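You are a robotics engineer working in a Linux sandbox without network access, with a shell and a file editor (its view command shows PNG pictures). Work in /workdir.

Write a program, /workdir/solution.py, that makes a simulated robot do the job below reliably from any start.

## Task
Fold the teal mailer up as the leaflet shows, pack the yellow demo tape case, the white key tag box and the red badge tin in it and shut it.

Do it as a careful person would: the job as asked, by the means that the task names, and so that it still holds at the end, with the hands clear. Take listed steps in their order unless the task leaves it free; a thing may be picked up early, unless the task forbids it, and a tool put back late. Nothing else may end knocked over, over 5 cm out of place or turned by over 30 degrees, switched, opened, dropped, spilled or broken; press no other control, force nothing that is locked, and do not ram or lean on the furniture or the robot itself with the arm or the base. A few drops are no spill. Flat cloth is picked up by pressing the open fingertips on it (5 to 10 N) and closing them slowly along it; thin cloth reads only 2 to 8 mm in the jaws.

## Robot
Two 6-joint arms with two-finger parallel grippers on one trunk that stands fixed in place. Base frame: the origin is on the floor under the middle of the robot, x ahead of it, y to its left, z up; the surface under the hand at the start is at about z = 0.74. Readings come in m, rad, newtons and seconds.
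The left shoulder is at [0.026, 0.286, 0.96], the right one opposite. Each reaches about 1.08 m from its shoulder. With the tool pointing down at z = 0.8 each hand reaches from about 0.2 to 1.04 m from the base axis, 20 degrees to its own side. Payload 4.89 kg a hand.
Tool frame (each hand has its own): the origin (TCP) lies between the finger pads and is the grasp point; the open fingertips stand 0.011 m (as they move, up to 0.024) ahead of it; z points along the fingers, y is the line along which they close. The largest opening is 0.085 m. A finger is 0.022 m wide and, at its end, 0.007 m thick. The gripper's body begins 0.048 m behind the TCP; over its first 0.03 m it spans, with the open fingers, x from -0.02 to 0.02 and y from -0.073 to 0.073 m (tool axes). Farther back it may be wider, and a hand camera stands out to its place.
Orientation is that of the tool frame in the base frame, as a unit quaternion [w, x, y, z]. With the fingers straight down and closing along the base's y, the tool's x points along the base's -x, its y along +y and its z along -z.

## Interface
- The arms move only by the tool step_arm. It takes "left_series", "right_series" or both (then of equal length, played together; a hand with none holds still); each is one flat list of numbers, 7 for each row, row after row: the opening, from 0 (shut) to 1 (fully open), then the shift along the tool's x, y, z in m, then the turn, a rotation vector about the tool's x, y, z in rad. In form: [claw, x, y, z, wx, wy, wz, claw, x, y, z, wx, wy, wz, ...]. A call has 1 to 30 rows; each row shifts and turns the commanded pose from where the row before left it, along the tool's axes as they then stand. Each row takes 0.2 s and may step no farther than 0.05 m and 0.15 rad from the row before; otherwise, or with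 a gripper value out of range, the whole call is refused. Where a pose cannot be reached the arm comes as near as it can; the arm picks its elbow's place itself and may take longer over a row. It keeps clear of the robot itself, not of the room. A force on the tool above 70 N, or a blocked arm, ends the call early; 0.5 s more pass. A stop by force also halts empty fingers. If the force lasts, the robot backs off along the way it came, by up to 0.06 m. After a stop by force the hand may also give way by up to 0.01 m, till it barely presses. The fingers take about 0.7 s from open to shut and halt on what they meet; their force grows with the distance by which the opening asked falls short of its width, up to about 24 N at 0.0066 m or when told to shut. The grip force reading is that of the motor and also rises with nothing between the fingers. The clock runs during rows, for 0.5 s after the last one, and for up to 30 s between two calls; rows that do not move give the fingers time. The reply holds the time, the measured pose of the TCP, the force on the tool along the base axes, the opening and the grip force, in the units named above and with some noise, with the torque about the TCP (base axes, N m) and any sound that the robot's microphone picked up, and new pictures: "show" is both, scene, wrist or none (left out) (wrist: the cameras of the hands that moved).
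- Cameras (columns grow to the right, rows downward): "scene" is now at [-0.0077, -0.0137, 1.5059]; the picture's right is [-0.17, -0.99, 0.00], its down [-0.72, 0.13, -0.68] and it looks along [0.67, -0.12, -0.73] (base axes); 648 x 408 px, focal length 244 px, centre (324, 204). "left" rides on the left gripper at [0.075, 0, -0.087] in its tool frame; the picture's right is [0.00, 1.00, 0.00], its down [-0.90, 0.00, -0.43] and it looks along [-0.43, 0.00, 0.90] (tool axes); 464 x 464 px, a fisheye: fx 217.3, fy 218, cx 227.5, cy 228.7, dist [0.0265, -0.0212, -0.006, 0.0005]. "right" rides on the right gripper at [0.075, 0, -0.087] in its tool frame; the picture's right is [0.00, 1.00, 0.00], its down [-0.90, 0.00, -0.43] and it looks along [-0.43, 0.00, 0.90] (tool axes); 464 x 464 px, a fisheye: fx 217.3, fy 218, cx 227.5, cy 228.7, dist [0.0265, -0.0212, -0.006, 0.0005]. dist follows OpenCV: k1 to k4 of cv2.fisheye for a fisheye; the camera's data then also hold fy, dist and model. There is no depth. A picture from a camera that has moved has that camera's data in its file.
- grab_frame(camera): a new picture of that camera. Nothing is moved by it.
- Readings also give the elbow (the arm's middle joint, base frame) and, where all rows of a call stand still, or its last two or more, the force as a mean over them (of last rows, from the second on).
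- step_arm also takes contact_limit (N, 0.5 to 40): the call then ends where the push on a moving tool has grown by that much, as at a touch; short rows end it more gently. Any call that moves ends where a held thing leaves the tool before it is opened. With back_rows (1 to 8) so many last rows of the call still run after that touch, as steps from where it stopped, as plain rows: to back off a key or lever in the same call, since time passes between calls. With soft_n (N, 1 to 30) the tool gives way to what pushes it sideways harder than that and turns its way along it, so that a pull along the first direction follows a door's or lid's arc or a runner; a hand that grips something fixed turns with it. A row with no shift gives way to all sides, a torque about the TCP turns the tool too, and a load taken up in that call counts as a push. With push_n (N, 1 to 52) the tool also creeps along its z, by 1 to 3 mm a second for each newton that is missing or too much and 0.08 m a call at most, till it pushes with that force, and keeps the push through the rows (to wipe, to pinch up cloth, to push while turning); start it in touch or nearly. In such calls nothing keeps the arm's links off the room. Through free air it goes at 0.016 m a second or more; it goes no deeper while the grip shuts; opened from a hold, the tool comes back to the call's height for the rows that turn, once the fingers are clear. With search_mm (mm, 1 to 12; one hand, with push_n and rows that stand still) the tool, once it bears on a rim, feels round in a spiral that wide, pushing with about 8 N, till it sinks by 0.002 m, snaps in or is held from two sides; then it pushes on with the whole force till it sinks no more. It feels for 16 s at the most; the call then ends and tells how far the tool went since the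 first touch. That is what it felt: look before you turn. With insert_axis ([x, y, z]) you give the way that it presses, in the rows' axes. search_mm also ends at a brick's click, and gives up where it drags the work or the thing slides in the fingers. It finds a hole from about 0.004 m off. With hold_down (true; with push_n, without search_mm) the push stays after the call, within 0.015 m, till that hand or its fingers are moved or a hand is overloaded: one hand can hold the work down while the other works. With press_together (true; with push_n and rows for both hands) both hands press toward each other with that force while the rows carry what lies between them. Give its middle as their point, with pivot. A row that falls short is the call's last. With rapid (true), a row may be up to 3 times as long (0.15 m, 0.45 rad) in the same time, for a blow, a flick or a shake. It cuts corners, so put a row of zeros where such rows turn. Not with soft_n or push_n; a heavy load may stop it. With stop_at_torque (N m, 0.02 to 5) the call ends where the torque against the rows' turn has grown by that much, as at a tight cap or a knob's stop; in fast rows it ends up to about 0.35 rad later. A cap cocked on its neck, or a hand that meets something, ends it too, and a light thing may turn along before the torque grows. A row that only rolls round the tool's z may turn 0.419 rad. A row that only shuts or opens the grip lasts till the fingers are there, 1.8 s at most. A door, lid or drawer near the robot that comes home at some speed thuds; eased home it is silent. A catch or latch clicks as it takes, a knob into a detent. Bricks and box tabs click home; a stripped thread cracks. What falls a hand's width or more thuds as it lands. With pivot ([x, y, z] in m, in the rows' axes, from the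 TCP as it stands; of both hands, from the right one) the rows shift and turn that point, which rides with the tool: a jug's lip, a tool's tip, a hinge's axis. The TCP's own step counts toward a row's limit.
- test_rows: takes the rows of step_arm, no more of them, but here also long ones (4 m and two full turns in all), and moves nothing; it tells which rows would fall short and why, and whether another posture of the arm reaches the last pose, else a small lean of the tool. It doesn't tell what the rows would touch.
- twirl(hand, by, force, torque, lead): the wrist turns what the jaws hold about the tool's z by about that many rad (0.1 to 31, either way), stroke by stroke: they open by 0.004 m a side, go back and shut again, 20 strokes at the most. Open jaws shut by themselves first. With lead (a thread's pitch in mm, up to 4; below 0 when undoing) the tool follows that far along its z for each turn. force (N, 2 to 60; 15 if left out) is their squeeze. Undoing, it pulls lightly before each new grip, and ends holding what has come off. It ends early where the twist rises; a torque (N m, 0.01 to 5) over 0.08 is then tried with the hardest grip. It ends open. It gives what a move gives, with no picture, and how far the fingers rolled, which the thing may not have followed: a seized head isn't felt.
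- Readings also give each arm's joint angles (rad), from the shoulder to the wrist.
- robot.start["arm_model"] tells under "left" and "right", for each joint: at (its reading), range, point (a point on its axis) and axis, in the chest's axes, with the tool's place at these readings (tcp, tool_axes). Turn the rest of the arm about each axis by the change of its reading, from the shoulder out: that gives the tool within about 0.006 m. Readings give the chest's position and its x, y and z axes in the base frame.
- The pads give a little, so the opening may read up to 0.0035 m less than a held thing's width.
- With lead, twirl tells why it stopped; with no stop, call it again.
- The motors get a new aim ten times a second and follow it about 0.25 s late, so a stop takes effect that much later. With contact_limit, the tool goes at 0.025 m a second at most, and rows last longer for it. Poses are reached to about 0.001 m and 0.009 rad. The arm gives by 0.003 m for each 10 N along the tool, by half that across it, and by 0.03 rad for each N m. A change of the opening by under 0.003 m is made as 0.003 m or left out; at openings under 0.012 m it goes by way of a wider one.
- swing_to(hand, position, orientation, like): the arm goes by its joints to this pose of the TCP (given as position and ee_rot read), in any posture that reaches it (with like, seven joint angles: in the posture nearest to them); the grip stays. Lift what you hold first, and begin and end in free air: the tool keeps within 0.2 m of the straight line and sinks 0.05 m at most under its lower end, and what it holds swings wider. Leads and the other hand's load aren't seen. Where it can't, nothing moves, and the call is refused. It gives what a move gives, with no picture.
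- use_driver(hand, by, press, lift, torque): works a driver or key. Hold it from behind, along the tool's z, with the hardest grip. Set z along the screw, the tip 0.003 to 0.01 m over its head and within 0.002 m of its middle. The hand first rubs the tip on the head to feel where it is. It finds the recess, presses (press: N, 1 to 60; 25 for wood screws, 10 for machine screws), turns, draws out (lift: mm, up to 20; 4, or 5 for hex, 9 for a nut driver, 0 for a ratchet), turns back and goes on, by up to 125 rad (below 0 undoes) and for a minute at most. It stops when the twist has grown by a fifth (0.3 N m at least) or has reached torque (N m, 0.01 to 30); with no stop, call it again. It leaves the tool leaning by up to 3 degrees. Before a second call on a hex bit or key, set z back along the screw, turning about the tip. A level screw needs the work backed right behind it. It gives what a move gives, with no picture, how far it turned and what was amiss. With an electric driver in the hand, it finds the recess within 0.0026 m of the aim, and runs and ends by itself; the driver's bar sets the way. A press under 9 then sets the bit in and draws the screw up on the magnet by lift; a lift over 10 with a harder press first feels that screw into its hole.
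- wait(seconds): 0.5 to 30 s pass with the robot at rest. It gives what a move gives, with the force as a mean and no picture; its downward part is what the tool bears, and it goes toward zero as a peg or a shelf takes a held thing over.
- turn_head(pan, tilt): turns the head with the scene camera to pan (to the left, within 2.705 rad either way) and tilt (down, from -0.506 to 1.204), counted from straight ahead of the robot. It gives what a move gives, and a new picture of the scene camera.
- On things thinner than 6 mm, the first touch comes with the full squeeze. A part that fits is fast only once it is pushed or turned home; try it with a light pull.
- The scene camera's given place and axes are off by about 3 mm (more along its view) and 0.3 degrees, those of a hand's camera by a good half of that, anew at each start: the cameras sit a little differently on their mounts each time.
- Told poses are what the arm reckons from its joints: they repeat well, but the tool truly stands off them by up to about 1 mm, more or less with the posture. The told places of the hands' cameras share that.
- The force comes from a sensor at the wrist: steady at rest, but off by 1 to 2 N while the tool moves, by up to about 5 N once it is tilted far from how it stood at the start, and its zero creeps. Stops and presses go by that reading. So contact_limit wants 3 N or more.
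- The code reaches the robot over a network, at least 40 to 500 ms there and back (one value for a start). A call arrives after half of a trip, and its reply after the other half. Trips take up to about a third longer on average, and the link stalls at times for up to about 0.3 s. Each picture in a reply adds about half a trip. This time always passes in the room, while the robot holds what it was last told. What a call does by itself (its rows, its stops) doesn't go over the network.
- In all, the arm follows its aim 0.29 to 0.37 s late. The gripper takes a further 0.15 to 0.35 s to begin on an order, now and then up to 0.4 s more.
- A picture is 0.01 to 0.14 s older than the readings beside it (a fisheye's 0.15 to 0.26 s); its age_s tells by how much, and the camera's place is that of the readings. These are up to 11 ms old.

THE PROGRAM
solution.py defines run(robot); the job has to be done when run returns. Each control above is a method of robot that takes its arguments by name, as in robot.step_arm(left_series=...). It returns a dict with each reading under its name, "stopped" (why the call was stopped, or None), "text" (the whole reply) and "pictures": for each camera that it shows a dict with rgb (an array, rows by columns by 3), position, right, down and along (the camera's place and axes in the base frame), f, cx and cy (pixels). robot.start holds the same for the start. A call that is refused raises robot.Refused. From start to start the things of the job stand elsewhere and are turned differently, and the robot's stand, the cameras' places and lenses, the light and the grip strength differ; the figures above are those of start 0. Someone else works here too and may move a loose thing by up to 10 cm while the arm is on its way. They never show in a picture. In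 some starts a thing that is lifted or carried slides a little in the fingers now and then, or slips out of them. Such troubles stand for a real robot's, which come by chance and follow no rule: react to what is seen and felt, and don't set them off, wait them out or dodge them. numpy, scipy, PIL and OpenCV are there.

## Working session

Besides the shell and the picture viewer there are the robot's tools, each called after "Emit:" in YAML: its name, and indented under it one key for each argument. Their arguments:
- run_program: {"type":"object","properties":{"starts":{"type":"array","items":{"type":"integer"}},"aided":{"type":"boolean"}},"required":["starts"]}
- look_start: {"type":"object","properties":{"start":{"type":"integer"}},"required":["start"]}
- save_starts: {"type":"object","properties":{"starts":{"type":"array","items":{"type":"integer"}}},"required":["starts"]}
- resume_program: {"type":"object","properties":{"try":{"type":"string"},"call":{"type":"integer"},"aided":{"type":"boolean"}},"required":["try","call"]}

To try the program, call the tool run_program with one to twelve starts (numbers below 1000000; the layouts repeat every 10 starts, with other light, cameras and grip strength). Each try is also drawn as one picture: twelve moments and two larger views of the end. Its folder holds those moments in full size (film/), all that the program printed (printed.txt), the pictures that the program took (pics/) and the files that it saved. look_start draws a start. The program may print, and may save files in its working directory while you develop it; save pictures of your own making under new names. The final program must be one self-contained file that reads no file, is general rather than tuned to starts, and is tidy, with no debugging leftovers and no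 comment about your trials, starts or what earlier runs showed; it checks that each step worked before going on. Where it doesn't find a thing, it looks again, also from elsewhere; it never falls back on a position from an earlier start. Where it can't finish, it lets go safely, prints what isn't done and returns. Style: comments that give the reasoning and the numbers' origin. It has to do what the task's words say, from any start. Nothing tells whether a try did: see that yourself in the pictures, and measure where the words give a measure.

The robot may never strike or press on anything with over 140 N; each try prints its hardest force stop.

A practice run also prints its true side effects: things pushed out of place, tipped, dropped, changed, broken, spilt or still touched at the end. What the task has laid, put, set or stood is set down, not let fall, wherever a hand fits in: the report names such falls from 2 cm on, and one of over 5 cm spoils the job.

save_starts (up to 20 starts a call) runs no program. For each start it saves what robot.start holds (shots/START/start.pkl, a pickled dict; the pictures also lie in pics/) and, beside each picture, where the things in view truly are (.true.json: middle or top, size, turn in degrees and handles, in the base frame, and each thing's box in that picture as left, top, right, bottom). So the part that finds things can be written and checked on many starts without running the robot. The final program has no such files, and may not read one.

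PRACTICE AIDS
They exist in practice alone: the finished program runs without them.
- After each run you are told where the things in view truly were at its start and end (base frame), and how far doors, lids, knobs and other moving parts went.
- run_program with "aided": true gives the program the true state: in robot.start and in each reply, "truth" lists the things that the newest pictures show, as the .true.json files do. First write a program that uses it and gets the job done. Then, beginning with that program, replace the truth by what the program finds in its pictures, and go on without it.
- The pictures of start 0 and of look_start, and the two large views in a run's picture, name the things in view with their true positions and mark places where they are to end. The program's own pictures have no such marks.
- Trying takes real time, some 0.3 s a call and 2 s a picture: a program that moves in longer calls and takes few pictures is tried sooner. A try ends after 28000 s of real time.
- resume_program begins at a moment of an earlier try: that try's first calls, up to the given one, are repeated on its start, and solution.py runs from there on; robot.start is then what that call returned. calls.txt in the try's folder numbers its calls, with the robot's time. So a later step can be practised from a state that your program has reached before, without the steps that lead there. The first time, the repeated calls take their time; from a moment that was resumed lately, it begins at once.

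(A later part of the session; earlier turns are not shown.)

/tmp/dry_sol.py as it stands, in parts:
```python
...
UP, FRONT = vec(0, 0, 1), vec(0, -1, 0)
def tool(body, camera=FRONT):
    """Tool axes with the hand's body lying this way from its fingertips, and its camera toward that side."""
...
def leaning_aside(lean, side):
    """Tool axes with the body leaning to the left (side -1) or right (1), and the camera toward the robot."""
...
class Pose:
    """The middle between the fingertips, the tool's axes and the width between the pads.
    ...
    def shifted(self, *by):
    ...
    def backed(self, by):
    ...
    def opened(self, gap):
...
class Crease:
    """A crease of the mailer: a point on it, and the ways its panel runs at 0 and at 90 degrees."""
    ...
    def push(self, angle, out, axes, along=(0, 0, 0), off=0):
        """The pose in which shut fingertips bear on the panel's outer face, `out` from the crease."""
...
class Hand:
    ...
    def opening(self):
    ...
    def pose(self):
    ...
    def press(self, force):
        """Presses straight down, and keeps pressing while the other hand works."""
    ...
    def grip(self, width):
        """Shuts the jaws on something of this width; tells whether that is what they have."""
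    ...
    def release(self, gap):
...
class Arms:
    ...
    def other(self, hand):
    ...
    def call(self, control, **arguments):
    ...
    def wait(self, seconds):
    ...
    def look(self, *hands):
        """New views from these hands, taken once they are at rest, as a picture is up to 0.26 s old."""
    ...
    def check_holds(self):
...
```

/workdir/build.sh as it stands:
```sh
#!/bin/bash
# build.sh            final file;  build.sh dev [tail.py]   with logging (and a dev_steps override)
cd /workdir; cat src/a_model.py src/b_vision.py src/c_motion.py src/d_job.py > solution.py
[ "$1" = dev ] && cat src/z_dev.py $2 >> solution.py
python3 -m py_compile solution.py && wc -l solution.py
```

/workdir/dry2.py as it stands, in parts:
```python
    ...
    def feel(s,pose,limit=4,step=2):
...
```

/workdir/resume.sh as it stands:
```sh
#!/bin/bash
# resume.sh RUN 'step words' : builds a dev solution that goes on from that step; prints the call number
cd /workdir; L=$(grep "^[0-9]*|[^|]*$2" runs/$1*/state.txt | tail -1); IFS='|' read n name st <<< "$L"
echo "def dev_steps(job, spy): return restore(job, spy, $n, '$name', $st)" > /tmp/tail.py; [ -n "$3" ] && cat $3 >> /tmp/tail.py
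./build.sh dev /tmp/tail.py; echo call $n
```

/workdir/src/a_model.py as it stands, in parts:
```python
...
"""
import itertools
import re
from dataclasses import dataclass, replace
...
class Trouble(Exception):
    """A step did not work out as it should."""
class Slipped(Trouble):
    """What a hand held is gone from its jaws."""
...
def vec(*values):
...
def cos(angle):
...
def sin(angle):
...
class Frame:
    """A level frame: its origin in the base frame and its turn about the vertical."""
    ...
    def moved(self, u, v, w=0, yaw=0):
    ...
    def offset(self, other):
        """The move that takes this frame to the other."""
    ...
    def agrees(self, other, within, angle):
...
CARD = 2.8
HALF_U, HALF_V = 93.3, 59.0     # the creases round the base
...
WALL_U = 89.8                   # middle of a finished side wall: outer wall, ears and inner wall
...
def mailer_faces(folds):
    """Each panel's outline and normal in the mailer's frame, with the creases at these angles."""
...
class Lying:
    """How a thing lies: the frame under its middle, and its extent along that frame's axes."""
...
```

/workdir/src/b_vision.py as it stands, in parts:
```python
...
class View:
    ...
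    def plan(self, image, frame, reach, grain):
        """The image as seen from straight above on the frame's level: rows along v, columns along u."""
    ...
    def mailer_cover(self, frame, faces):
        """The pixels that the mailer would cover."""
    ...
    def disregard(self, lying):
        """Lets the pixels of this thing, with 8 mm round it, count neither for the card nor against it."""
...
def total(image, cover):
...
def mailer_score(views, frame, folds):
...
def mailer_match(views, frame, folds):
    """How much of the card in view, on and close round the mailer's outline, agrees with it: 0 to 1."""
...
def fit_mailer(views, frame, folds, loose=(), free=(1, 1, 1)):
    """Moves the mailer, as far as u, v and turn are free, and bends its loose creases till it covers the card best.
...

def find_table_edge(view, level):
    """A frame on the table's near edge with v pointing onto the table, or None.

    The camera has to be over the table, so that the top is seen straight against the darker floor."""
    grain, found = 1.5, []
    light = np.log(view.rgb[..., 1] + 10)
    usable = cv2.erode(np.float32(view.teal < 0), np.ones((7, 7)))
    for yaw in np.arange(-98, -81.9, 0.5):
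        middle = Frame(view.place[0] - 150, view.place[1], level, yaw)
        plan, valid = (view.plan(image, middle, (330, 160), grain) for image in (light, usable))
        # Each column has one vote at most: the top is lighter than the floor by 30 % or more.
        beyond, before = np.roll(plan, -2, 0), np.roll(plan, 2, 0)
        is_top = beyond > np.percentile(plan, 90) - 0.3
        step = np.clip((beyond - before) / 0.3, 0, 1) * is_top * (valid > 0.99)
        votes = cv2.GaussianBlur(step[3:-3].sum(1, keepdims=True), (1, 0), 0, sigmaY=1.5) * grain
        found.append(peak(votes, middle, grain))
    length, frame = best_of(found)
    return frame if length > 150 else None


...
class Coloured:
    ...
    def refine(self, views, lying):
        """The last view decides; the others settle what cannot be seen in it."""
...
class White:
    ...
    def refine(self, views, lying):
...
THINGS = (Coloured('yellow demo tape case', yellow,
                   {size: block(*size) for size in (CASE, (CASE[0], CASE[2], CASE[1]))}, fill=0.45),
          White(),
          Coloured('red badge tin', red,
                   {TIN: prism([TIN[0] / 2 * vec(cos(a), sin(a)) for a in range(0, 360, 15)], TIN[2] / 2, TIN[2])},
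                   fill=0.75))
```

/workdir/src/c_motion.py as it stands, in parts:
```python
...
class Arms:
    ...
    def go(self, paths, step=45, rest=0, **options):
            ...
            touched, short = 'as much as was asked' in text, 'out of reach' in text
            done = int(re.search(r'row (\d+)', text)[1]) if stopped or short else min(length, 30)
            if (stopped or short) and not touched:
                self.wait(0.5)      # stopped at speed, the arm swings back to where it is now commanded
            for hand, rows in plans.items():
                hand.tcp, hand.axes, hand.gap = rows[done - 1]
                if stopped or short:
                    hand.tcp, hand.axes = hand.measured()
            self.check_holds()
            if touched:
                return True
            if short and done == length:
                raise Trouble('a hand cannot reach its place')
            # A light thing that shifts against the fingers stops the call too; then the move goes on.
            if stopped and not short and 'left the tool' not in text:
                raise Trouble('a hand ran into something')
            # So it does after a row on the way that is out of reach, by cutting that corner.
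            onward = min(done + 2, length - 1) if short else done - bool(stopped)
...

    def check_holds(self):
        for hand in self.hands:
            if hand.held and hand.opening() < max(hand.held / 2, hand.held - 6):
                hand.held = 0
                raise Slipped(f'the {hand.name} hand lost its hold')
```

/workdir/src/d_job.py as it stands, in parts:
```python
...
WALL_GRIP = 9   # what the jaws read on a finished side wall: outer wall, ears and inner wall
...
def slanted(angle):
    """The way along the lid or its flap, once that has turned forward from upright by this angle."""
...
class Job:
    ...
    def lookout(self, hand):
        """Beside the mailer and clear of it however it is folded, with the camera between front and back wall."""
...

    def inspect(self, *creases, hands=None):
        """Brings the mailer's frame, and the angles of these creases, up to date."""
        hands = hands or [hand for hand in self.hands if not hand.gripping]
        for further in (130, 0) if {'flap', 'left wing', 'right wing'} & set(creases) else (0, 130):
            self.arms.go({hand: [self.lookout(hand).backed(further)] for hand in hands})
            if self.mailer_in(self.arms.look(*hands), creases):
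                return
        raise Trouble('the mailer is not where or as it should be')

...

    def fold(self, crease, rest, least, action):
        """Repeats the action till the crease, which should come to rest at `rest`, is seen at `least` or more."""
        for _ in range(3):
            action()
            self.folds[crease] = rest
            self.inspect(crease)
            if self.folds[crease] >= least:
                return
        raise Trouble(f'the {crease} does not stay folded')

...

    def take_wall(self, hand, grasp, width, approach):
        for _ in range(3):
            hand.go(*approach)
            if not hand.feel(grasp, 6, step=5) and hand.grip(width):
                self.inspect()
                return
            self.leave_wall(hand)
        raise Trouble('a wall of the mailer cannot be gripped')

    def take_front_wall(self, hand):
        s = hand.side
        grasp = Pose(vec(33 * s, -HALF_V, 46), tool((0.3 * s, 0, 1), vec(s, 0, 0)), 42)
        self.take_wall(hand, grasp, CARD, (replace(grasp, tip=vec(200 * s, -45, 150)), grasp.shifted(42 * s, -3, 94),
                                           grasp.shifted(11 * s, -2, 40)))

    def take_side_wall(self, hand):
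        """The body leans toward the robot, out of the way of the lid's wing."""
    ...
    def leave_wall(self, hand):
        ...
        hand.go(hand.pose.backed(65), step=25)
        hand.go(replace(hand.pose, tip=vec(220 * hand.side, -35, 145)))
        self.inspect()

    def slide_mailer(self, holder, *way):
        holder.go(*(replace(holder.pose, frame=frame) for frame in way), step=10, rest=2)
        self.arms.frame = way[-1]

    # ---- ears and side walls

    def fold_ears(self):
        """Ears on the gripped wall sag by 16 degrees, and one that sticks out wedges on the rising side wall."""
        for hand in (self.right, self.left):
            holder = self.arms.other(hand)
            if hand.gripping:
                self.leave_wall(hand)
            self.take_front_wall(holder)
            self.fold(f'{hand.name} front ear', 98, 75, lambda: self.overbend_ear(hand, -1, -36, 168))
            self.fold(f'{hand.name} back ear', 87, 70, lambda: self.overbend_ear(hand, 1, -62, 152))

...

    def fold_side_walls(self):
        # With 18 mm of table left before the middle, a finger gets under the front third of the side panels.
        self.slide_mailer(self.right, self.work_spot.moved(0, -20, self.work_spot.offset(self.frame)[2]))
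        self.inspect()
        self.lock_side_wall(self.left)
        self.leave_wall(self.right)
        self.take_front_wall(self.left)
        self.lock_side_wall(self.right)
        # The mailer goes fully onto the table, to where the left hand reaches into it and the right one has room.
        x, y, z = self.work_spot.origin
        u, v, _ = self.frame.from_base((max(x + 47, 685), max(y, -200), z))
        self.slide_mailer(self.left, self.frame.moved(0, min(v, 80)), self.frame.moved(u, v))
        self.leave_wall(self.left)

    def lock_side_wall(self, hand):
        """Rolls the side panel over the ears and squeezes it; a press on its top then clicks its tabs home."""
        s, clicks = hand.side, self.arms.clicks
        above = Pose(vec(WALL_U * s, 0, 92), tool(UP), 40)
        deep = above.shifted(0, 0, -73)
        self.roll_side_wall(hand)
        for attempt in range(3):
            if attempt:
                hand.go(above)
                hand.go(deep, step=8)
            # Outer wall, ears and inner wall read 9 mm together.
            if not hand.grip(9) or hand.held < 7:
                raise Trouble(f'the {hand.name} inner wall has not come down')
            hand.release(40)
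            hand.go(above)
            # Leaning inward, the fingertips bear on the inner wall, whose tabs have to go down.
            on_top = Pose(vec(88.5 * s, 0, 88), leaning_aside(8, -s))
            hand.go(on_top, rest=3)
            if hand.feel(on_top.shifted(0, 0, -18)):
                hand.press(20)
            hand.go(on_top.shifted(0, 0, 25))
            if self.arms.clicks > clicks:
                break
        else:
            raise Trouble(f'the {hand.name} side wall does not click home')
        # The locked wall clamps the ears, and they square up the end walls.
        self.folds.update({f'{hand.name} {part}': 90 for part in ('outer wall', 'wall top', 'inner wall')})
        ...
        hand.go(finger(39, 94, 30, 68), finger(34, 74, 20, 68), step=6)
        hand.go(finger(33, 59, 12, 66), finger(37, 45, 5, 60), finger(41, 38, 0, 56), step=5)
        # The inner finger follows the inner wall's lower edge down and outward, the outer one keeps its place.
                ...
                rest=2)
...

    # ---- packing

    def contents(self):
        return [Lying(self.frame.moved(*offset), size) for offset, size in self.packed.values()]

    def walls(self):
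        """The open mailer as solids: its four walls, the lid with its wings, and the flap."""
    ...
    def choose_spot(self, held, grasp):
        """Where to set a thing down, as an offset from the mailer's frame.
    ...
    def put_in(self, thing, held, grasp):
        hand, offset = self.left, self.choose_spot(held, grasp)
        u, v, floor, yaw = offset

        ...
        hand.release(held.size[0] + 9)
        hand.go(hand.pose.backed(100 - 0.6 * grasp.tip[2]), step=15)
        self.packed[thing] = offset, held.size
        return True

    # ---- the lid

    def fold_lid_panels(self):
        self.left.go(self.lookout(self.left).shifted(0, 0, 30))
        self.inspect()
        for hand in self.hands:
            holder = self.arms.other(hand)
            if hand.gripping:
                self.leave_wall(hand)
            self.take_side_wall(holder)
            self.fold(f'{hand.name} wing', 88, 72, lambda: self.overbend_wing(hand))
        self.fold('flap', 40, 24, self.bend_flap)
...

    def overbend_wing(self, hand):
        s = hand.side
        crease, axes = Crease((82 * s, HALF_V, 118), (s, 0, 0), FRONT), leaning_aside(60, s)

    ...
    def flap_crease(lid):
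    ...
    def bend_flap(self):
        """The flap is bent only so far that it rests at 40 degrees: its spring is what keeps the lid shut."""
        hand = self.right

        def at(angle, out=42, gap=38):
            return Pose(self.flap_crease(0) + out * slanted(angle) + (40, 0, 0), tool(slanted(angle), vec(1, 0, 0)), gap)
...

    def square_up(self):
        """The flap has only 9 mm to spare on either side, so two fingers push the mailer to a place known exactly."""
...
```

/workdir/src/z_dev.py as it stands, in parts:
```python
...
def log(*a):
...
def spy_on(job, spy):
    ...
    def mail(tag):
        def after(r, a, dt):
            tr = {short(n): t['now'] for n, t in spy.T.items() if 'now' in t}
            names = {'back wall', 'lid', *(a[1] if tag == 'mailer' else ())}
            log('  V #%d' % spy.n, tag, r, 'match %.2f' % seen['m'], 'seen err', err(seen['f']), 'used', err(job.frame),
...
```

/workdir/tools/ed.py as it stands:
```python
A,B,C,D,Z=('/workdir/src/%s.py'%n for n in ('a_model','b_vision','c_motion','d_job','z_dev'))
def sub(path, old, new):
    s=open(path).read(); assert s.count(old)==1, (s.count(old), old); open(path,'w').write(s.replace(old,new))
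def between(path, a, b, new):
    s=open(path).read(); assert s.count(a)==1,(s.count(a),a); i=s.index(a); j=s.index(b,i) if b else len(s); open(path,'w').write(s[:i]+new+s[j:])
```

```bash
cd /workdir && cat > /tmp/e4.py <<'EOF'
exec(open('tools/ed.py').read())
# --- holds
sub(C, "            self.check_holds()\n", "            self.check_holds(paths)\n")
between(C, "    def check_holds(self):", None, '''    def check_holds(self, moving):
        """A hand that only steadies the mailer may lose it without harm; it takes hold again before the next try."""
        for hand in self.hands:
            if hand.held and hand.opening() < max(hand.held / 2, hand.held - 6):
                hand.held = 0
                if hand in moving:
                    raise Slipped(f'the {hand.name} hand lost its hold')
''')
# --- wide search for the mailer
sub(B, "def find_table_edge(", '''def search_mailer(views, frame, folds):
    """Roughly where the mailer is, if it has been moved by up to 12 cm and turned by up to 30 degrees."""
    shifts, faces = range(-120, 121, 20), mailer_faces(folds)
    return max((frame.moved(u, v, 0, yaw) for u, v, yaw in itertools.product(shifts, shifts, range(-24, 25, 12))),
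               key=lambda there: sum(total(view.teal, view.mailer_cover(there, faces)) for view in views))


def find_table_edge(''')
between(D, "    def inspect(self", "    def fold(self", '''    def look_out(self, hands, further=0):
        self.arms.go({hand: [self.lookout(hand).backed(further)] for hand in hands})
        return self.arms.look(*hands)

    def inspect(self, *creases, hands=None):
        """Brings the mailer's frame, and the angles of these creases, up to date."""
        hands = hands or [hand for hand in self.hands if not hand.gripping]
        high = {'flap', 'left wing', 'right wing'} & set(creases)
        for further in (130, 0, 70) if high else (0, 130, 70):
            views = self.look_out(hands, further)
            if (self.mailer_in(views, self.frame, creases)
                    or self.mailer_in(views, search_mailer(views, self.frame, self.folds), creases)):
                return
        raise Trouble('the mailer is not where or as it should be')

    def mailer_in(self, views, near, creases):
        """Takes over the mailer's frame and folds from these views, if they show it near that frame."""
        for view, lying in itertools.product(views, self.contents(near)):
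            view.disregard(lying)
        # The lid is the largest panel in view, so its lean is always fitted. Till the side walls are locked it
        # leans with the back wall.
        loose = sorted({'lid' if 'lid' in self.folds else 'back wall', *creases})
        # Jaws that grip a wall have set the mailer's turn, and its place but for the way along that wall.
        free = next(((*(np.abs(hand.pose.axes[:2, 1]) < 0.5), 0) for hand in self.hands
                     if 0 < hand.held < WALL_GRIP + 3 and near is self.frame), (1, 1, 1))
        frame, folds = fit_mailer(views, near, self.folds, loose, free)
        if mailer_match(views, frame, folds) < 0.8:
            return False
        # Seen from both sides the mailer's place is good to 2 mm. From one side, where shift and turn look alike,
        # it is good to 8 mm, and only tells whether the mailer has moved.
        if len(views) > 1 or not self.frame.agrees(frame, 10, 4):
            self.arms.frame = frame
        self.folds = folds
        return True

''')
sub(D, """    def contents(self):
        return [Lying(self.frame.moved(*offset), size) for offset, size in self.packed.values()]
""", """    def contents(self, frame=None):
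        return [Lying((frame or self.frame).moved(*offset), size) for offset, size in self.packed.values()]
""")
sub(Z, "*(a[1] if tag == 'mailer' else ())", "*(a[2] if tag == 'mailer' else ())")
between(D, "    def take_wall(self", "    def take_front_wall", '''    def take_wall(self, hand, grasp, width, approach):
        """Has this hand hold the mailer, unless it does so already, and frees the other one for work."""
        if (other := self.arms.other(hand)).gripping:
            self.leave_wall(other)
        if hand.held:
            return
        for attempt in range(3):
            if attempt or hand.gripping:
                self.leave_wall(hand)
            hand.go(*approach)
            if not hand.feel(grasp, 6, step=5) and hand.grip(width):
                self.inspect()
                return
        raise Trouble('a wall of the mailer cannot be gripped')

''')
between(D, "    def slide_mailer(self", "    # ---- ears and side walls", '''    def slide_mailer(self, holder, goal):
        for _ in range(3):
            self.take_front_wall(holder)
            grasp, step = holder.pose, 8 / max(8, *np.abs(self.frame.offset(goal)))
            way = [self.frame.moved(*self.frame.offset(goal) * (t, t, 0, t)) for t in (*np.arange(0, 1, step), 1)]
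            try:
                holder.go(*(replace(grasp, frame=frame) for frame in way), rest=2)
            except Slipped:
                self.arms.frame = self.frame.moved(*(holder.pose.tip - grasp.tip)[:2])
            else:
                self.arms.frame = way[-1]
                return
        raise Trouble('the mailer keeps slipping out of the fingers')

''')
sub(D, """            holder = self.arms.other(hand)
            if hand.gripping:
                self.leave_wall(hand)
            self.take_front_wall(holder)
            self.fold(f'{hand.name} front ear'""", """            self.fold(f'{hand.name} front ear'""")
sub(D, """        s = hand.side
        crease = Crease((90.5 * s, HALF_V * end""", """        self.take_front_wall(self.arms.other(hand))
        s = hand.side
        crease = Crease((90.5 * s, HALF_V * end""")
between(D, "    def fold_side_walls(self", "    # ---- packing", '''    def fold_side_walls(self):
        for hand in self.hands:
            self.lock_side_wall(hand)
        # The mailer goes fully onto the table, to where the left hand reaches into it and the right one has room.
        x, y, z = self.work_spot.origin
        self.slide_mailer(self.left, Frame(x + 60, y, z, self.work_spot.yaw))
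        self.slide_mailer(self.left, Frame(max(x + 60, 685), max(y, -200), z, self.work_spot.yaw))
        self.leave_wall(self.left)

    def lock_side_wall(self, hand):
        """Rolls the side panel over the ears and squeezes it; a press on its top then clicks its tabs home."""
        creases = [f'{hand.name} {part}' for part in ('outer wall', 'wall top', 'inner wall')]
        above, clicks = Pose(vec(WALL_U * hand.side, 0, 92), tool(UP), 40), self.arms.clicks
        for _ in range(4):
            # With 18 mm of table left before the middle, a finger gets under the front third of the side panels.
            self.slide_mailer(self.arms.other(hand), self.work_spot.moved(0, -20))
            outer = self.folds.get(creases[0], 0)
            if outer < 75:
                self.roll_side_wall(hand, flat=outer < 30)
            else:
                hand.go(above.shifted(110 * hand.side, 0, 40), above)
                hand.go(above.shifted(0, 0, -73), step=8)
            hand.grip(WALL_GRIP)
            hand.release(40)
            hand.go(above)
            # A panel that has not caught has dropped back, or has sprung half open.
            views = self.look_out([hand])
            self.folds = max(({**self.folds, **dict(zip(creases, angles))}
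                              for angles in ((10, 15, 0), (45, 38, 68), (90, 90, 90))),
                             key=lambda folds: mailer_score(views, self.frame, folds))
            if self.folds[creases[0]] == 90:
                self.press_side_wall(hand)
                if self.arms.clicks > clicks:
                    # The locked wall clamps the ears, and they square up the end walls.
                    self.folds.update({'front wall': 90, 'back wall': 89, 'lid': 0})
                    return
        raise Trouble(f'the {hand.name} side wall does not click home')

    def press_side_wall(self, hand):
        """Leaning inward, the fingertips bear on the inner wall, whose tabs have to go down."""
        s = hand.side
        on_top = Pose(vec(88.5 * s, 0, 88), leaning_aside(8, -s))
        hand.go(Pose(vec(200 * s, 0, 140), tool(UP)), on_top.shifted(0, 0, 25), on_top, rest=3)
        if hand.feel(on_top.shifted(0, 0, -18)):
            hand.press(20)
        hand.go(on_top.shifted(0, 0, 25), Pose(vec(200 * s, 0, 140), tool(UP)))

    def roll_side_wall(self, hand, flat):
        """Ends with the jaws astride the wall, deep in the mailer and nearly shut."""
        s = hand.side
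        crease = Crease((HALF_U * s, 0, CARD / 2), (s, 0, 0), UP)

        def axes(lean):
            return leaning_aside(lean, s)

        def lifting(angle):
            # The panel bows at its top crease while it pushes the ears in, so midway the finger stays further in.
            out = np.interp(angle, (10, 40, 70, 90), (133, 118, 118, 130))
            return crease.push(angle, out, axes(52 - 0.08 * angle), (0, np.clip(angle - 65, -45, 0), 0))

        def finger(u, w, lean, gap):
            """The pose with the inner finger's pad at (u, w)."""
            return Pose(vec(s * (u + gap / 2 * cos(lean)), 0, w - gap / 2 * sin(lean)), axes(lean), gap)

        if flat:
            under = (275, -55, 60), (262, -55, -24), (230, -52, -24)
            hand.go(*(Pose(vec(s * u, v, w), axes(52)) for u, v, w in under), step=25)
            hand.go(*map(lifting, range(0, 91, 10)), step=10)
            hand.go(finger(82, 132, 45, 0), finger(68, 125, 42, 0), finger(52, 112, 38, 0), step=8)
            # The jaws open about the inner finger, so that the outer one comes to stand behind the outer wall.
            hand.go(*(finger(52, 112, 38, gap) for gap in (15, 30, 45, 60, 68)), step=8, rest=2)
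        else:
            hand.go(finger(170, 150, 45, 76), finger(135, 85, 45, 76))
            hand.go(finger(95, 105, 45, 76), finger(52, 112, 38, 68), step=8)
        hand.go(finger(39, 94, 30, 68), finger(34, 74, 20, 68), step=6)
        hand.go(finger(33, 59, 12, 66), finger(37, 45, 5, 60), finger(41, 38, 0, 56), step=5)
        # The inner finger follows the inner wall's lower edge down and outward, the outer one keeps its place.
        down = (52, 33), (48, 28), (44, 24), (40, 20), (36, 17), (33, 15)
        hand.go(*(finger(97 - gap, w, 0, gap) for gap, w in down), rest=2)
        home = (28, 16), (24, 18), (20, 20), (16, 20), (12, 19)
        hand.go(*(finger(96 - gap, w, 0, gap) for gap, w in home for _ in range(3)))

''')
sub(D, """        for hand in self.hands:
            holder = self.arms.other(hand)
            if hand.gripping:
                self.leave_wall(hand)
            self.take_side_wall(holder)
            self.fold(f'{hand.name} wing'""", """        for hand in self.hands:
            self.fold(f'{hand.name} wing'""")
sub(D, """    def overbend_wing(self, hand):
""", """    def overbend_wing(self, hand):
        self.take_side_wall(self.arms.other(hand))
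""")
between(D, "        hand = self.right\n\n        def at(angle, out=42, gap=38):", "    def square_up", '''        self.take_side_wall(self.left)
        hand, angle = self.right, max(0, self.folds.get('flap', 0))

        def at(angle, out=42, gap=38):
            place = self.flap_crease(0) + out * slanted(angle) + (40, 0, 0)
            return Pose(place, tool(slanted(angle), vec(1, 0, 0)), gap)

        hand.go(replace(at(0), tip=vec(200, -20, 290)), at(angle, 105))
        hand.go(at(angle), step=15)
        if hand.grip(CARD):
            with contextlib.suppress(Slipped):      # the look that follows tells how far the flap has come
                hand.go(*map(at, np.linspace(angle, 80, 17)), rest=1)
                self.arms.wait(5)
                hand.go(*map(at, range(75, 39, -5)))
        hand.release(30)
        hand.go(hand.pose.backed(58), step=15)
        hand.go(replace(hand.pose, tip=vec(200, -30, 270)))

''')
sub(A, "import itertools\n", "import contextlib\nimport itertools\n")
# --- look after setting down
sub(D, """        hand.go(hand.pose.backed(100 - 0.6 * grasp.tip[2]), step=15)
        self.packed[thing] = offset, held.size
        return True
""", """        hand.go(hand.pose.backed(100 - 0.6 * grasp.tip[2]), step=15)
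        spot = self.frame.moved(u, v, floor, yaw)
        self.last_seen[thing] = Lying(spot.moved(0, 0, yaw=90), own) if own != held.size else Lying(spot, own)
        certainty, _ = thing.refine(self.arms.look(hand), self.last_seen[thing])
        self.packed[thing] = offset, held.size
        return True
""")
sub(D, "        hand, offset = self.left, self.choose_spot(held, grasp)\n", "        hand, own, offset = self.left, self.last_seen[thing].size, self.choose_spot(held, grasp)\n")
EOF
python3 /tmp/e4.py && cat > /tmp/t6.py <<'EOF'
_steps = dev_steps
def dev_steps(job, spy):
    out = _steps(job, spy); spy.verbose = ('back wall', 'ear', 'outer wall', 'wall top', 'inner wall')
    job.let_go = lambda: None
    # left: the first roll is given up before the inner wall is down; right: the first lift is dropped early
    roll, n = job.roll_side_wall, {'left': 0, 'right': 0}
    def bad(hand, flat):
        n[hand.name] += 1; log('== roll', hand.name, flat)
        if n[hand.name] > 1: return roll(hand, flat)
        go, k = hand.go, [0]
        def some(*a, **kw):
            k[0] += 1
            if hand.name == 'left':
                if k[0] <= 7: go(*a, **kw)
                else: job.arms.wait(4); hand.grip = lambda w: (vars(hand).pop('grip'), hand.go(hand.pose.opened(56).shifted(10, 0, 70)))
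            elif k[0] == 2: go(*a[:4], **kw); go(hand.pose.shifted(60, 0, 20)); go(hand.pose.shifted(0, 0, 80))
            else: go(*a, **kw)
        hand.go = some
        roll(hand, flat); del hand.go
    job.roll_side_wall = bad
    return out[:1]
EOF
./resume.sh 056_start36 'lock the side' /tmp/t6.py
```

```text
1668 solution.py
call 116
```

Emit:
resume_program:
  try: "056_start36"
  call: 116
  aided: true

```text
start 36: the program ran to its end; ended at 496 s after 92 calls; force stops 0; side effects: none; picture: runs/057_start36/film.png
truly, at the start (base frame, m): teal mailer middle [0.582, -0.121, 0.741], turned -76.0 degrees; yellow demo tape case middle [0.74, 0.225, 0.783], turned -90.0 degrees; teal mailer inside top [0.586, -0.12, 0.743], turned -76.0 degrees; white key tag box middle [0.547, 0.192, 0.757], turned -73.0 degrees; red badge tin middle [0.66, 0.225, 0.758], turned -90.0 degrees; order board middle [0.65, 0.225, 0.744], turned -90.0 degrees; green patch plug middle [0.762, 0.368, 0.754], turned -90.0 degrees; yellow patch plug middle [0.762, 0.328, 0.754], turned -90.0 degrees; red patch plug middle [0.762, 0.408, 0.754], turned -90.0 degrees; teal mailer right front ear middle [0.52, -0.256, 0.741], turned to -0.0 degrees (shut 90.0, open 0.0); blue patch plug middle [0.762, 0.448, 0.754], turned -90.0 degrees; teal mailer front wall middle [0.49, -0.143, 0.741], turned to 0.0 degrees (shut 90.0, open 0.0); teal mailer right outer wall middle [0.613, -0.246, 0.741], turned to -0.0 degrees (shut 90.0, open 0.0); orange patch plug middle [0.762, 0.488, 0.754], turned -90.0 degrees; teal mailer right wall top middle [0.622, -0.284, 0.741], turned to 0.0 degrees (shut 90.0, open 0.0); teal mailer right inner wall middle [0.632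, -0.321, 0.741], turned to 0.0 degrees (shut 90.0, open 0.0)
truly, at the end (base frame, m): teal mailer middle [0.685, -0.12, 0.741], turned -90.0 degrees; yellow demo tape case middle [0.74, 0.225, 0.783], turned -90.0 degrees; teal mailer inside top [0.689, -0.12, 0.743], turned -90.0 degrees; white key tag box middle [0.547, 0.192, 0.757], turned -73.0 degrees; red badge tin middle [0.66, 0.225, 0.758], turned -90.0 degrees; teal mailer left lid wing middle [0.745, -0.011, 0.87], turned to 0.0 degrees (shut 90.0, open 0.0); teal mailer right lid wing middle [0.746, -0.228, 0.87], turned to 0.3 degrees (shut 90.0, open 0.0); teal mailer left wall top middle [0.685, -0.029, 0.812], turned to 93.3 degrees (shut 90.0, open 0.0); teal mailer right wall top middle [0.686, -0.21, 0.812], turned to 93.7 degrees (shut 90.0, open 0.0); teal mailer left back ear middle [0.718, -0.029, 0.776], turned to 89.5 degrees (shut 90.0, open 0.0); teal mailer right back ear middle [0.719, -0.209, 0.776], turned to 89.5 degrees (shut 90.0, open 0.0); teal mailer left outer wall middle [0.685, -0.026, 0.777], turned to 89.6 degrees (shut 90.0, open 0.0); teal mailer right outer wall middle [0.686, -0.213, 0.777], turned to 89.6 degrees (shut 90.0, open 0.0); teal mailer left inner wall middle [0.685, -0.033, 0.777], turned to 86.2 degrees (shut 90.0, open 0.0); teal mailer right inner wall middle [0.686, -0.206, 0.777], turned to 85.7 degrees (shut 90.0, open 0.0); teal mailer left front ear middle [0.652, -0.03, 0.776], turned to 89.5 degrees (shut 90.0, open 0.0)
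truly, parts that move: teal mailer right front ear turns from 90 (shut) to 0 (open) degrees: -0 at the start, -11.2 to 166.9 on the way, 89.8 at the end; teal mailer front wall turns from 90 (shut) to 0 (open) degrees: 0 at the start, 0 to 90.5 on the way, 90.3 at the end; teal mailer right outer wall turns from 90 (shut) to 0 (open) degrees: -0 at the start, -0 to 90.4 on the way, 89.6 at the end; teal mailer right wall top turns from 90 (shut) to 0 (open) degrees: 0 at the start, -0.8 to 99.6 on the way, 93.7 at the end; teal mailer right inner wall turns from 90 (shut) to 0 (open) degrees: 0 at the start, 0 to 110.2 on the way, 85.7 at the end; teal mailer right lid wing turns from 90 (shut) to 0 (open) degrees: 0.4 at the start, 0.3 to 0.4 on the way, 0.3 at the end; teal mailer left lid wing turns from 90 (shut) to 0 (open) degrees: 0 at the start, 0 to 0 on the way, 0 at the end; teal mailer right back ear turns from 90 (shut) to 0 (open) degrees: -41.5 at the start, -41.5 to 149.7 on the way, 89.5 at the end
The mailer is folded, packed and shut.
```

```bash
cd /workdir && python3 tools/tr.py 057 | grep -v "|| $"
```

```text
== fold and lock the side walls
     ~ truth teal mailer [ 487. -121.  742.] -> [ 469. -121.  742.] -90.0 tilt 0
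#117 t301 r [ 32.8 -77.6 47. ] F [0. 1.5 0.2] gap 2.8  || Bwall 88, LBear 86, LFear 79, RBear 88, RFear 80
== roll left True
#119 t311 l [-100.7 -0.9 126.2] F [ 0. 0.5 -2.7]  || LBear 89, LFear 89, Lin 4, Lout 85, Ltop 5
#120 t314 l [-52.6 -0.7 112. ] F [-0.9 1.1 -0.3]  || Lin 14, Lout 90, Ltop 34
#121 t316 l [-79.4 -0.8 91.6] F [ 0.6 0.9 -0.2] gap 68.3  || Lin 12
#122 t318 l [-67. -1.1 62.8] F [0.7 0.6 0.2] gap 68.3  || Ltop 78
#123 t320 l [-68.9 -1.2 38.4] F [ 0.3 -0.3 1.9] gap 56.7  || Lin 26, Ltop 100
#124 t322 l [-80.4 -0.9 14.9] F [ 1.5 -0.3 0.9] gap 32.5  || Lin 59
#126 t328 l [-71.3 -1.6 85.4] F [-0.4 -0.3 0.1] gap 56.7  || LBear 87, Lin 33, Lout 56, Ltop 61
#127 t330 l [-71.5 -0.5 84.5] F [ 0.2 -0.4 0. ] gap 40.9  || Lout 60, Ltop 64
#128 t331 l [-90.5 -1.3 92.3] F [-0.1 -0.2 -0.4] gap 40.9  || Lout 51, Ltop 58
#129 t333 l [-215.9 58.2 160.1] F [ 0.1 0.3 -1.5]  || Lin 25
== roll left False
#133 t338 l [-161.6 -1.4 57.4] F [ 0.6 0.2 -1.8] gap 76.3  || Lin 27, Lout 41, Ltop 50
#134 t341 l [-79.3 -0.7 90.8] F [-0.2 0.9 -2.8] gap 68.3  || Lin 31, Lout 79, Ltop 57
#135 t343 l [-66.6 -0.7 63.1] F [-1.1 0.1 -0.4] gap 68.3  || LBear 89, Lin 34, Lout 84, Ltop 64
#136 t345 l [-68.6 -0.7 37.7] F [-0.2 -0.1 0.6] gap 56.0  || Lin 43, Lout 88, Ltop 86
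#137 t348 l [-80.2 -1.1 14.9] F [ 1.1 -0.2 0.8] gap 34.3  || Lin 60, Ltop 98
#138 t352 l [-89. -0.8 19.2] F [ 3.5 -1.7 0.1] gap 14.7  || Lin 103, Lout 90, Ltop 72
#139 t354 l [-90. -1. 18.6] F [-1.6 0.7 -1.1] gap 9.1  || Lin 105, Ltop 75
#140 t356 l [-90. -1. 18.8] F [ 0.4 0.2 -0.6] gap 40.3  || Lin 99, Ltop 80
#147 t367 l [-87. -0.9 72.5] F [-0.1 -3.9 20.8]  || Lin 86, Ltop 94
  S Bwall 88, Fwall 90, LBear 90?, LFear 90, Lin 86, Lout 90, Ltop 94, RBear 88, RFear 80 []
  V #156 mailer True match 0.96 seen err [-0.7 -0.8 -0.3 -0.1] used [-0.7 -0.8 -0.3 -0.1] lid 0/0.4, Bwall 89/88.2 0.2s
  V #162 mailer True match 0.96 seen err [-3.7 -0.8 -0.3 -0.1] used [-0.7 -0.8 -0.3 -0.1] lid 0/0.4, Bwall 89/88.2 0.1s
== roll right True
#165 t400 r [205.6 -36. 57.1] F [-0.1 1.8 1.7]  || Rin 9, Rout 24, Rtop 10
#166 t401 r [266.2 -35.7 77.5] F [-1.5 2.4 2. ]  || Rin 0, Rtop 0
#169 t412 r [78.7 0.4 92.1] F [-1.1 2.2 1.8] gap 67.9  || Rout 4
#170 t414 r [66.1 0.3 63.3] F [-0.3 1.2 1.8] gap 67.9  || RFear 85
#171 t416 r [69. 0.8 39.4] F [-0.1 0.6 0.5] gap 56.0  || RFear 88
#174 t424 r [90.4 1.1 20.1] F [0.6 0.4 0.2] gap 3.2  || RBear 91, RFear 90
#175 t426 r [90.3 1. 19.8] F [0.2 0.5 0.3] gap 39.9  || RBear 88
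== roll right True
#182 t442 r [ 99.2 0.1 127.2] F [-0.4 2.5 2. ]  || Rin 4, Rout 86, Rtop 5
#183 t445 r [ 51.9 -0.3 112.9] F [0.6 2.6 2. ]  || Rin 14, Rout 90, Rtop 34
#184 t447 r [78.2 -0.3 92. ] F [-1.4 2.6 3. ] gap 67.9  || RBear 90, Rin 12, Rtop 37
#185 t449 r [65.9 0.1 63.9] F [-0.2 0.9 2.9] gap 67.9  || Rtop 77
#186 t451 r [68.7 0.4 39.7] F [-0.3 -0.1 2.2] gap 56.3  || Rin 25, Rtop 100
#187 t454 r [79.9 0.2 15.8] F [-0.3 -0.1 1.7] gap 33.3  || Rin 57
#188 t458 r [89.6 0.7 20.6] F [-2. -0.5 0.5] gap 13.6  || Rin 105, Rtop 70
#189 t460 r [90.5 0.7 19.9] F [2.4 0.6 0.3] gap 9.1  || Rin 110
#190 t462 r [89.6 0.7 19.7] F [-0. -0.2 0.4] gap 40.3  || Rin 102, Rtop 78
#196 t472 r [87.6 0.2 74.7] F [ 0.1 -0.4 0.8] heard: click, click ; @ 9 (right): TOUCH || Rin 99, Rtop 80
#197 t474 r [86.7 0.5 72.4] F [ 1.6 -5. 21.5]  || Rin 86, Rtop 95
  S Bwall 89, Fwall 90, LBear 90, LFear 90, Lin 86, Lout 90, Ltop 93, RBear 90?, RFear 90, Rin 86?, Rout 90?, Rtop 94 [('case', [-347.0, 270.0, 43.0], 0, 0), ('box', [-314.0, 77.0, 17.0], 17, 0), ('tin', [-347.0, 190.0, 
     ~ truth teal mailer [ 470. -122.  742.] -> [ 549. -121.  742.] -90.0 tilt 0
     ~ truth teal mailer [ 549. -121.  742.] -> [ 685. -120.  742.] -90.0 tilt 0
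  V #208 mailer True match 0.95 seen err [-1.3 -1.5 -0.3  0.1] used [-1.3 -1.5 -0.3  0.1] lid 1/0.3, Bwall 89/89.4 0.2s
```

```bash
cd /workdir && cp -r src bak/src_057 && grep -h "heard" runs/04[4-9]*/log.txt | sed 's/.*heard: //; s/ ;.*//' | sort | uniq -c; cat > tools/slip_tail.py <<'EOF'
_steps = dev_steps
def dev_steps(job, spy):
    out = _steps(job, spy)
    put, count = job.put_in, {}
    def put_in(thing, *a):
        k = THINGS.index(thing); plan = PLAN.get(k, [])
        if not plan: return put(thing, *a)
        j, share = plan.pop(0); n = [0]; call = job.arms.call
        def bad(control, **kw):
            if control == 'step_arm' and 'left_series' in kw:
                n[0] += 1
                if n[0] == j + 1:
                    rows = np.reshape(kw['left_series'], (-1, 7)); r = max(1, int(len(rows) * share))
                    rows = np.vstack([rows[:r], [[min(1, (job.left.held + 30) / 85), 0, 0, 0, 0, 0, 0]], [[0, 0, 0, 0, 0, 0, 0]] * 1])[-30:]
                    call(control, left_series=[float(x) for x in rows[:-1].ravel()]); job.arms.wait(0.5)
                    call(control, left_series=[0.0] * 21)
                    job.arms.reply = {**job.arms.reply, 'stopped': 'x', 'text': 'stopped in row %d: the held thing left the tool' % r}
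                    log('== SLIP', thing.name, j, share); return
            call(control, **kw)
        job.arms.call = bad
        try: return put(thing, *a)
        finally: del job.arms.call
    job.put_in = put_in
    return out[:STEPS]
EOF
(echo "PLAN = {0: [(1, 0.5)], 1: [(1, 0.9)], 2: [(2, 0.4)]}; STEPS = 5"; cat tools/slip_tail.py) > /tmp/t7.py; ./resume.sh 049_start37 'pack the yellow' /tmp/t7.py
```

```text
     16 click, click
1672 solution.py
call 231
```

Emit:
resume_program:
  try: "049_start37"
  call: 231
  aided: true

```text
start 37: the program ran to its end; ended at 1054 s after 264 calls; force stops 0; side effects: none; picture: runs/058_start37/film.png
truly, at the start (base frame, m): teal mailer middle [0.726, -0.141, 0.741], turned -103.0 degrees; yellow demo tape case middle [0.89, 0.175, 0.783], turned -90.0 degrees; teal mailer inside top [0.73, -0.142, 0.743], turned -103.0 degrees; white key tag box middle [0.68, 0.166, 0.757], turned 101.0 degrees; red badge tin middle [0.81, 0.175, 0.758], turned -90.0 degrees; teal mailer right front ear middle [0.609, -0.234, 0.741], turned to -0.0 degrees (shut 90.0, open 0.0); teal mailer front wall middle [0.634, -0.12, 0.741], turned to 0.0 degrees (shut 90.0, open 0.0); teal mailer right outer wall middle [0.697, -0.267, 0.741], turned to -0.0 degrees (shut 90.0, open 0.0); teal mailer right wall top middle [0.688, -0.305, 0.741], turned to 0.0 degrees (shut 90.0, open 0.0); teal mailer left front ear middle [0.661, -0.007, 0.741], turned to -0.0 degrees (shut 90.0, open 0.0); teal mailer right inner wall middle [0.68, -0.342, 0.741], turned to 0.0 degrees (shut 90.0, open 0.0); order board middle [0.8, 0.175, 0.744], turned -90.0 degrees; teal mailer left outer wall middle [0.755, -0.016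, 0.741], turned to -0.0 degrees (shut 90.0, open 0.0); teal mailer right back ear middle [0.791, -0.276, 0.741], turned to 0.0 degrees (shut 90.0, open 0.0); teal mailer back wall middle [0.818, -0.163, 0.741], turned to -0.0 degrees (shut 90.0, open 0.0); teal mailer left inner wall middle [0.772, 0.06, 0.741], turned to 0.0 degrees (shut 90.0, open 0.0)
truly, at the end (base frame, m): teal mailer right wall top middle [0.695, -0.268, 0.812], turned to 92.2 degrees (shut 90.0, open 0.0); teal mailer left wall top middle [0.7, -0.088, 0.813], turned to 89.3 degrees (shut 90.0, open 0.0); teal mailer right outer wall middle [0.695, -0.271, 0.777], turned to 89.6 degrees (shut 90.0, open 0.0); teal mailer left outer wall middle [0.7, -0.084, 0.777], turned to 89.6 degrees (shut 90.0, open 0.0); teal mailer left lid wing middle [0.701, -0.095, 0.784], turned to 89.3 degrees (shut 90.0, open 0.0); teal mailer right lid wing middle [0.697, -0.26, 0.784], turned to 90.4 degrees (shut 90.0, open 0.0); teal mailer right inner wall middle [0.695, -0.264, 0.777], turned to 87.2 degrees (shut 90.0, open 0.0); teal mailer left inner wall middle [0.699, -0.091, 0.778], turned to 90.2 degrees (shut 90.0, open 0.0); order board middle [0.8, 0.175, 0.744], turned -90.0 degrees; teal mailer lid middle [0.698, -0.178, 0.81], turned to 91.5 degrees (shut 90.0, open 0.0); teal mailer back wall middle [0.756, -0.179, 0.777], turned to 90.8 degrees (shut 90.0, open 0.0); teal mailer front wall middle [0.638, -0.176, 0.777], turned to 89.4 degrees (shut 90.0, open 0.0); yellow patch plug middle [0.912, 0.278, 0.754], turned -90.0 degrees; green patch plug middle [0.912, 0.318, 0.754], turned -90.0 degrees; blue t-shirt middle [1.027, -0.573, 0.774], its own corners (two of the hem, then the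 upper outer ends) [[1.027, -0.642, 0.742], [1.027, -0.586, 0.741], [1.121, -0.546, 0.741], [0.945, -0.633, 0.745]], the middle of its top edge [1.032, -0.482, 0.741], 21% lying open; red patch plug middle [0.912, 0.358, 0.754], turned -90.0 degrees
truly, parts that move: teal mailer right front ear turns from 90 (shut) to 0 (open) degrees: -0 at the start, -34.1 to 145 on the way, 89.5 at the end; teal mailer front wall turns from 90 (shut) to 0 (open) degrees: 0 at the start, -2.6 to 150.1 on the way, 89.4 at the end; teal mailer right outer wall turns from 90 (shut) to 0 (open) degrees: -0 at the start, -0 to 90.3 on the way, 89.6 at the end; teal mailer right wall top turns from 90 (shut) to 0 (open) degrees: 0 at the start, -1.3 to 99.5 on the way, 92.2 at the end; teal mailer left front ear turns from 90 (shut) to 0 (open) degrees: -0 at the start, -34.1 to 148.6 on the way, 89.5 at the end; teal mailer right inner wall turns from 90 (shut) to 0 (open) degrees: 0 at the start, 0 to 110.5 on the way, 87.2 at the end; teal mailer left outer wall turns from 90 (shut) to 0 (open) degrees: -0 at the start, -0 to 90.3 on the way, 89.6 at the end; teal mailer right back ear turns from 90 (shut) to 0 (open) degrees: 0 at the start, -29.5 to 151.1 on the way, 89.5 at the end
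The mailer is folded, packed and shut.
```

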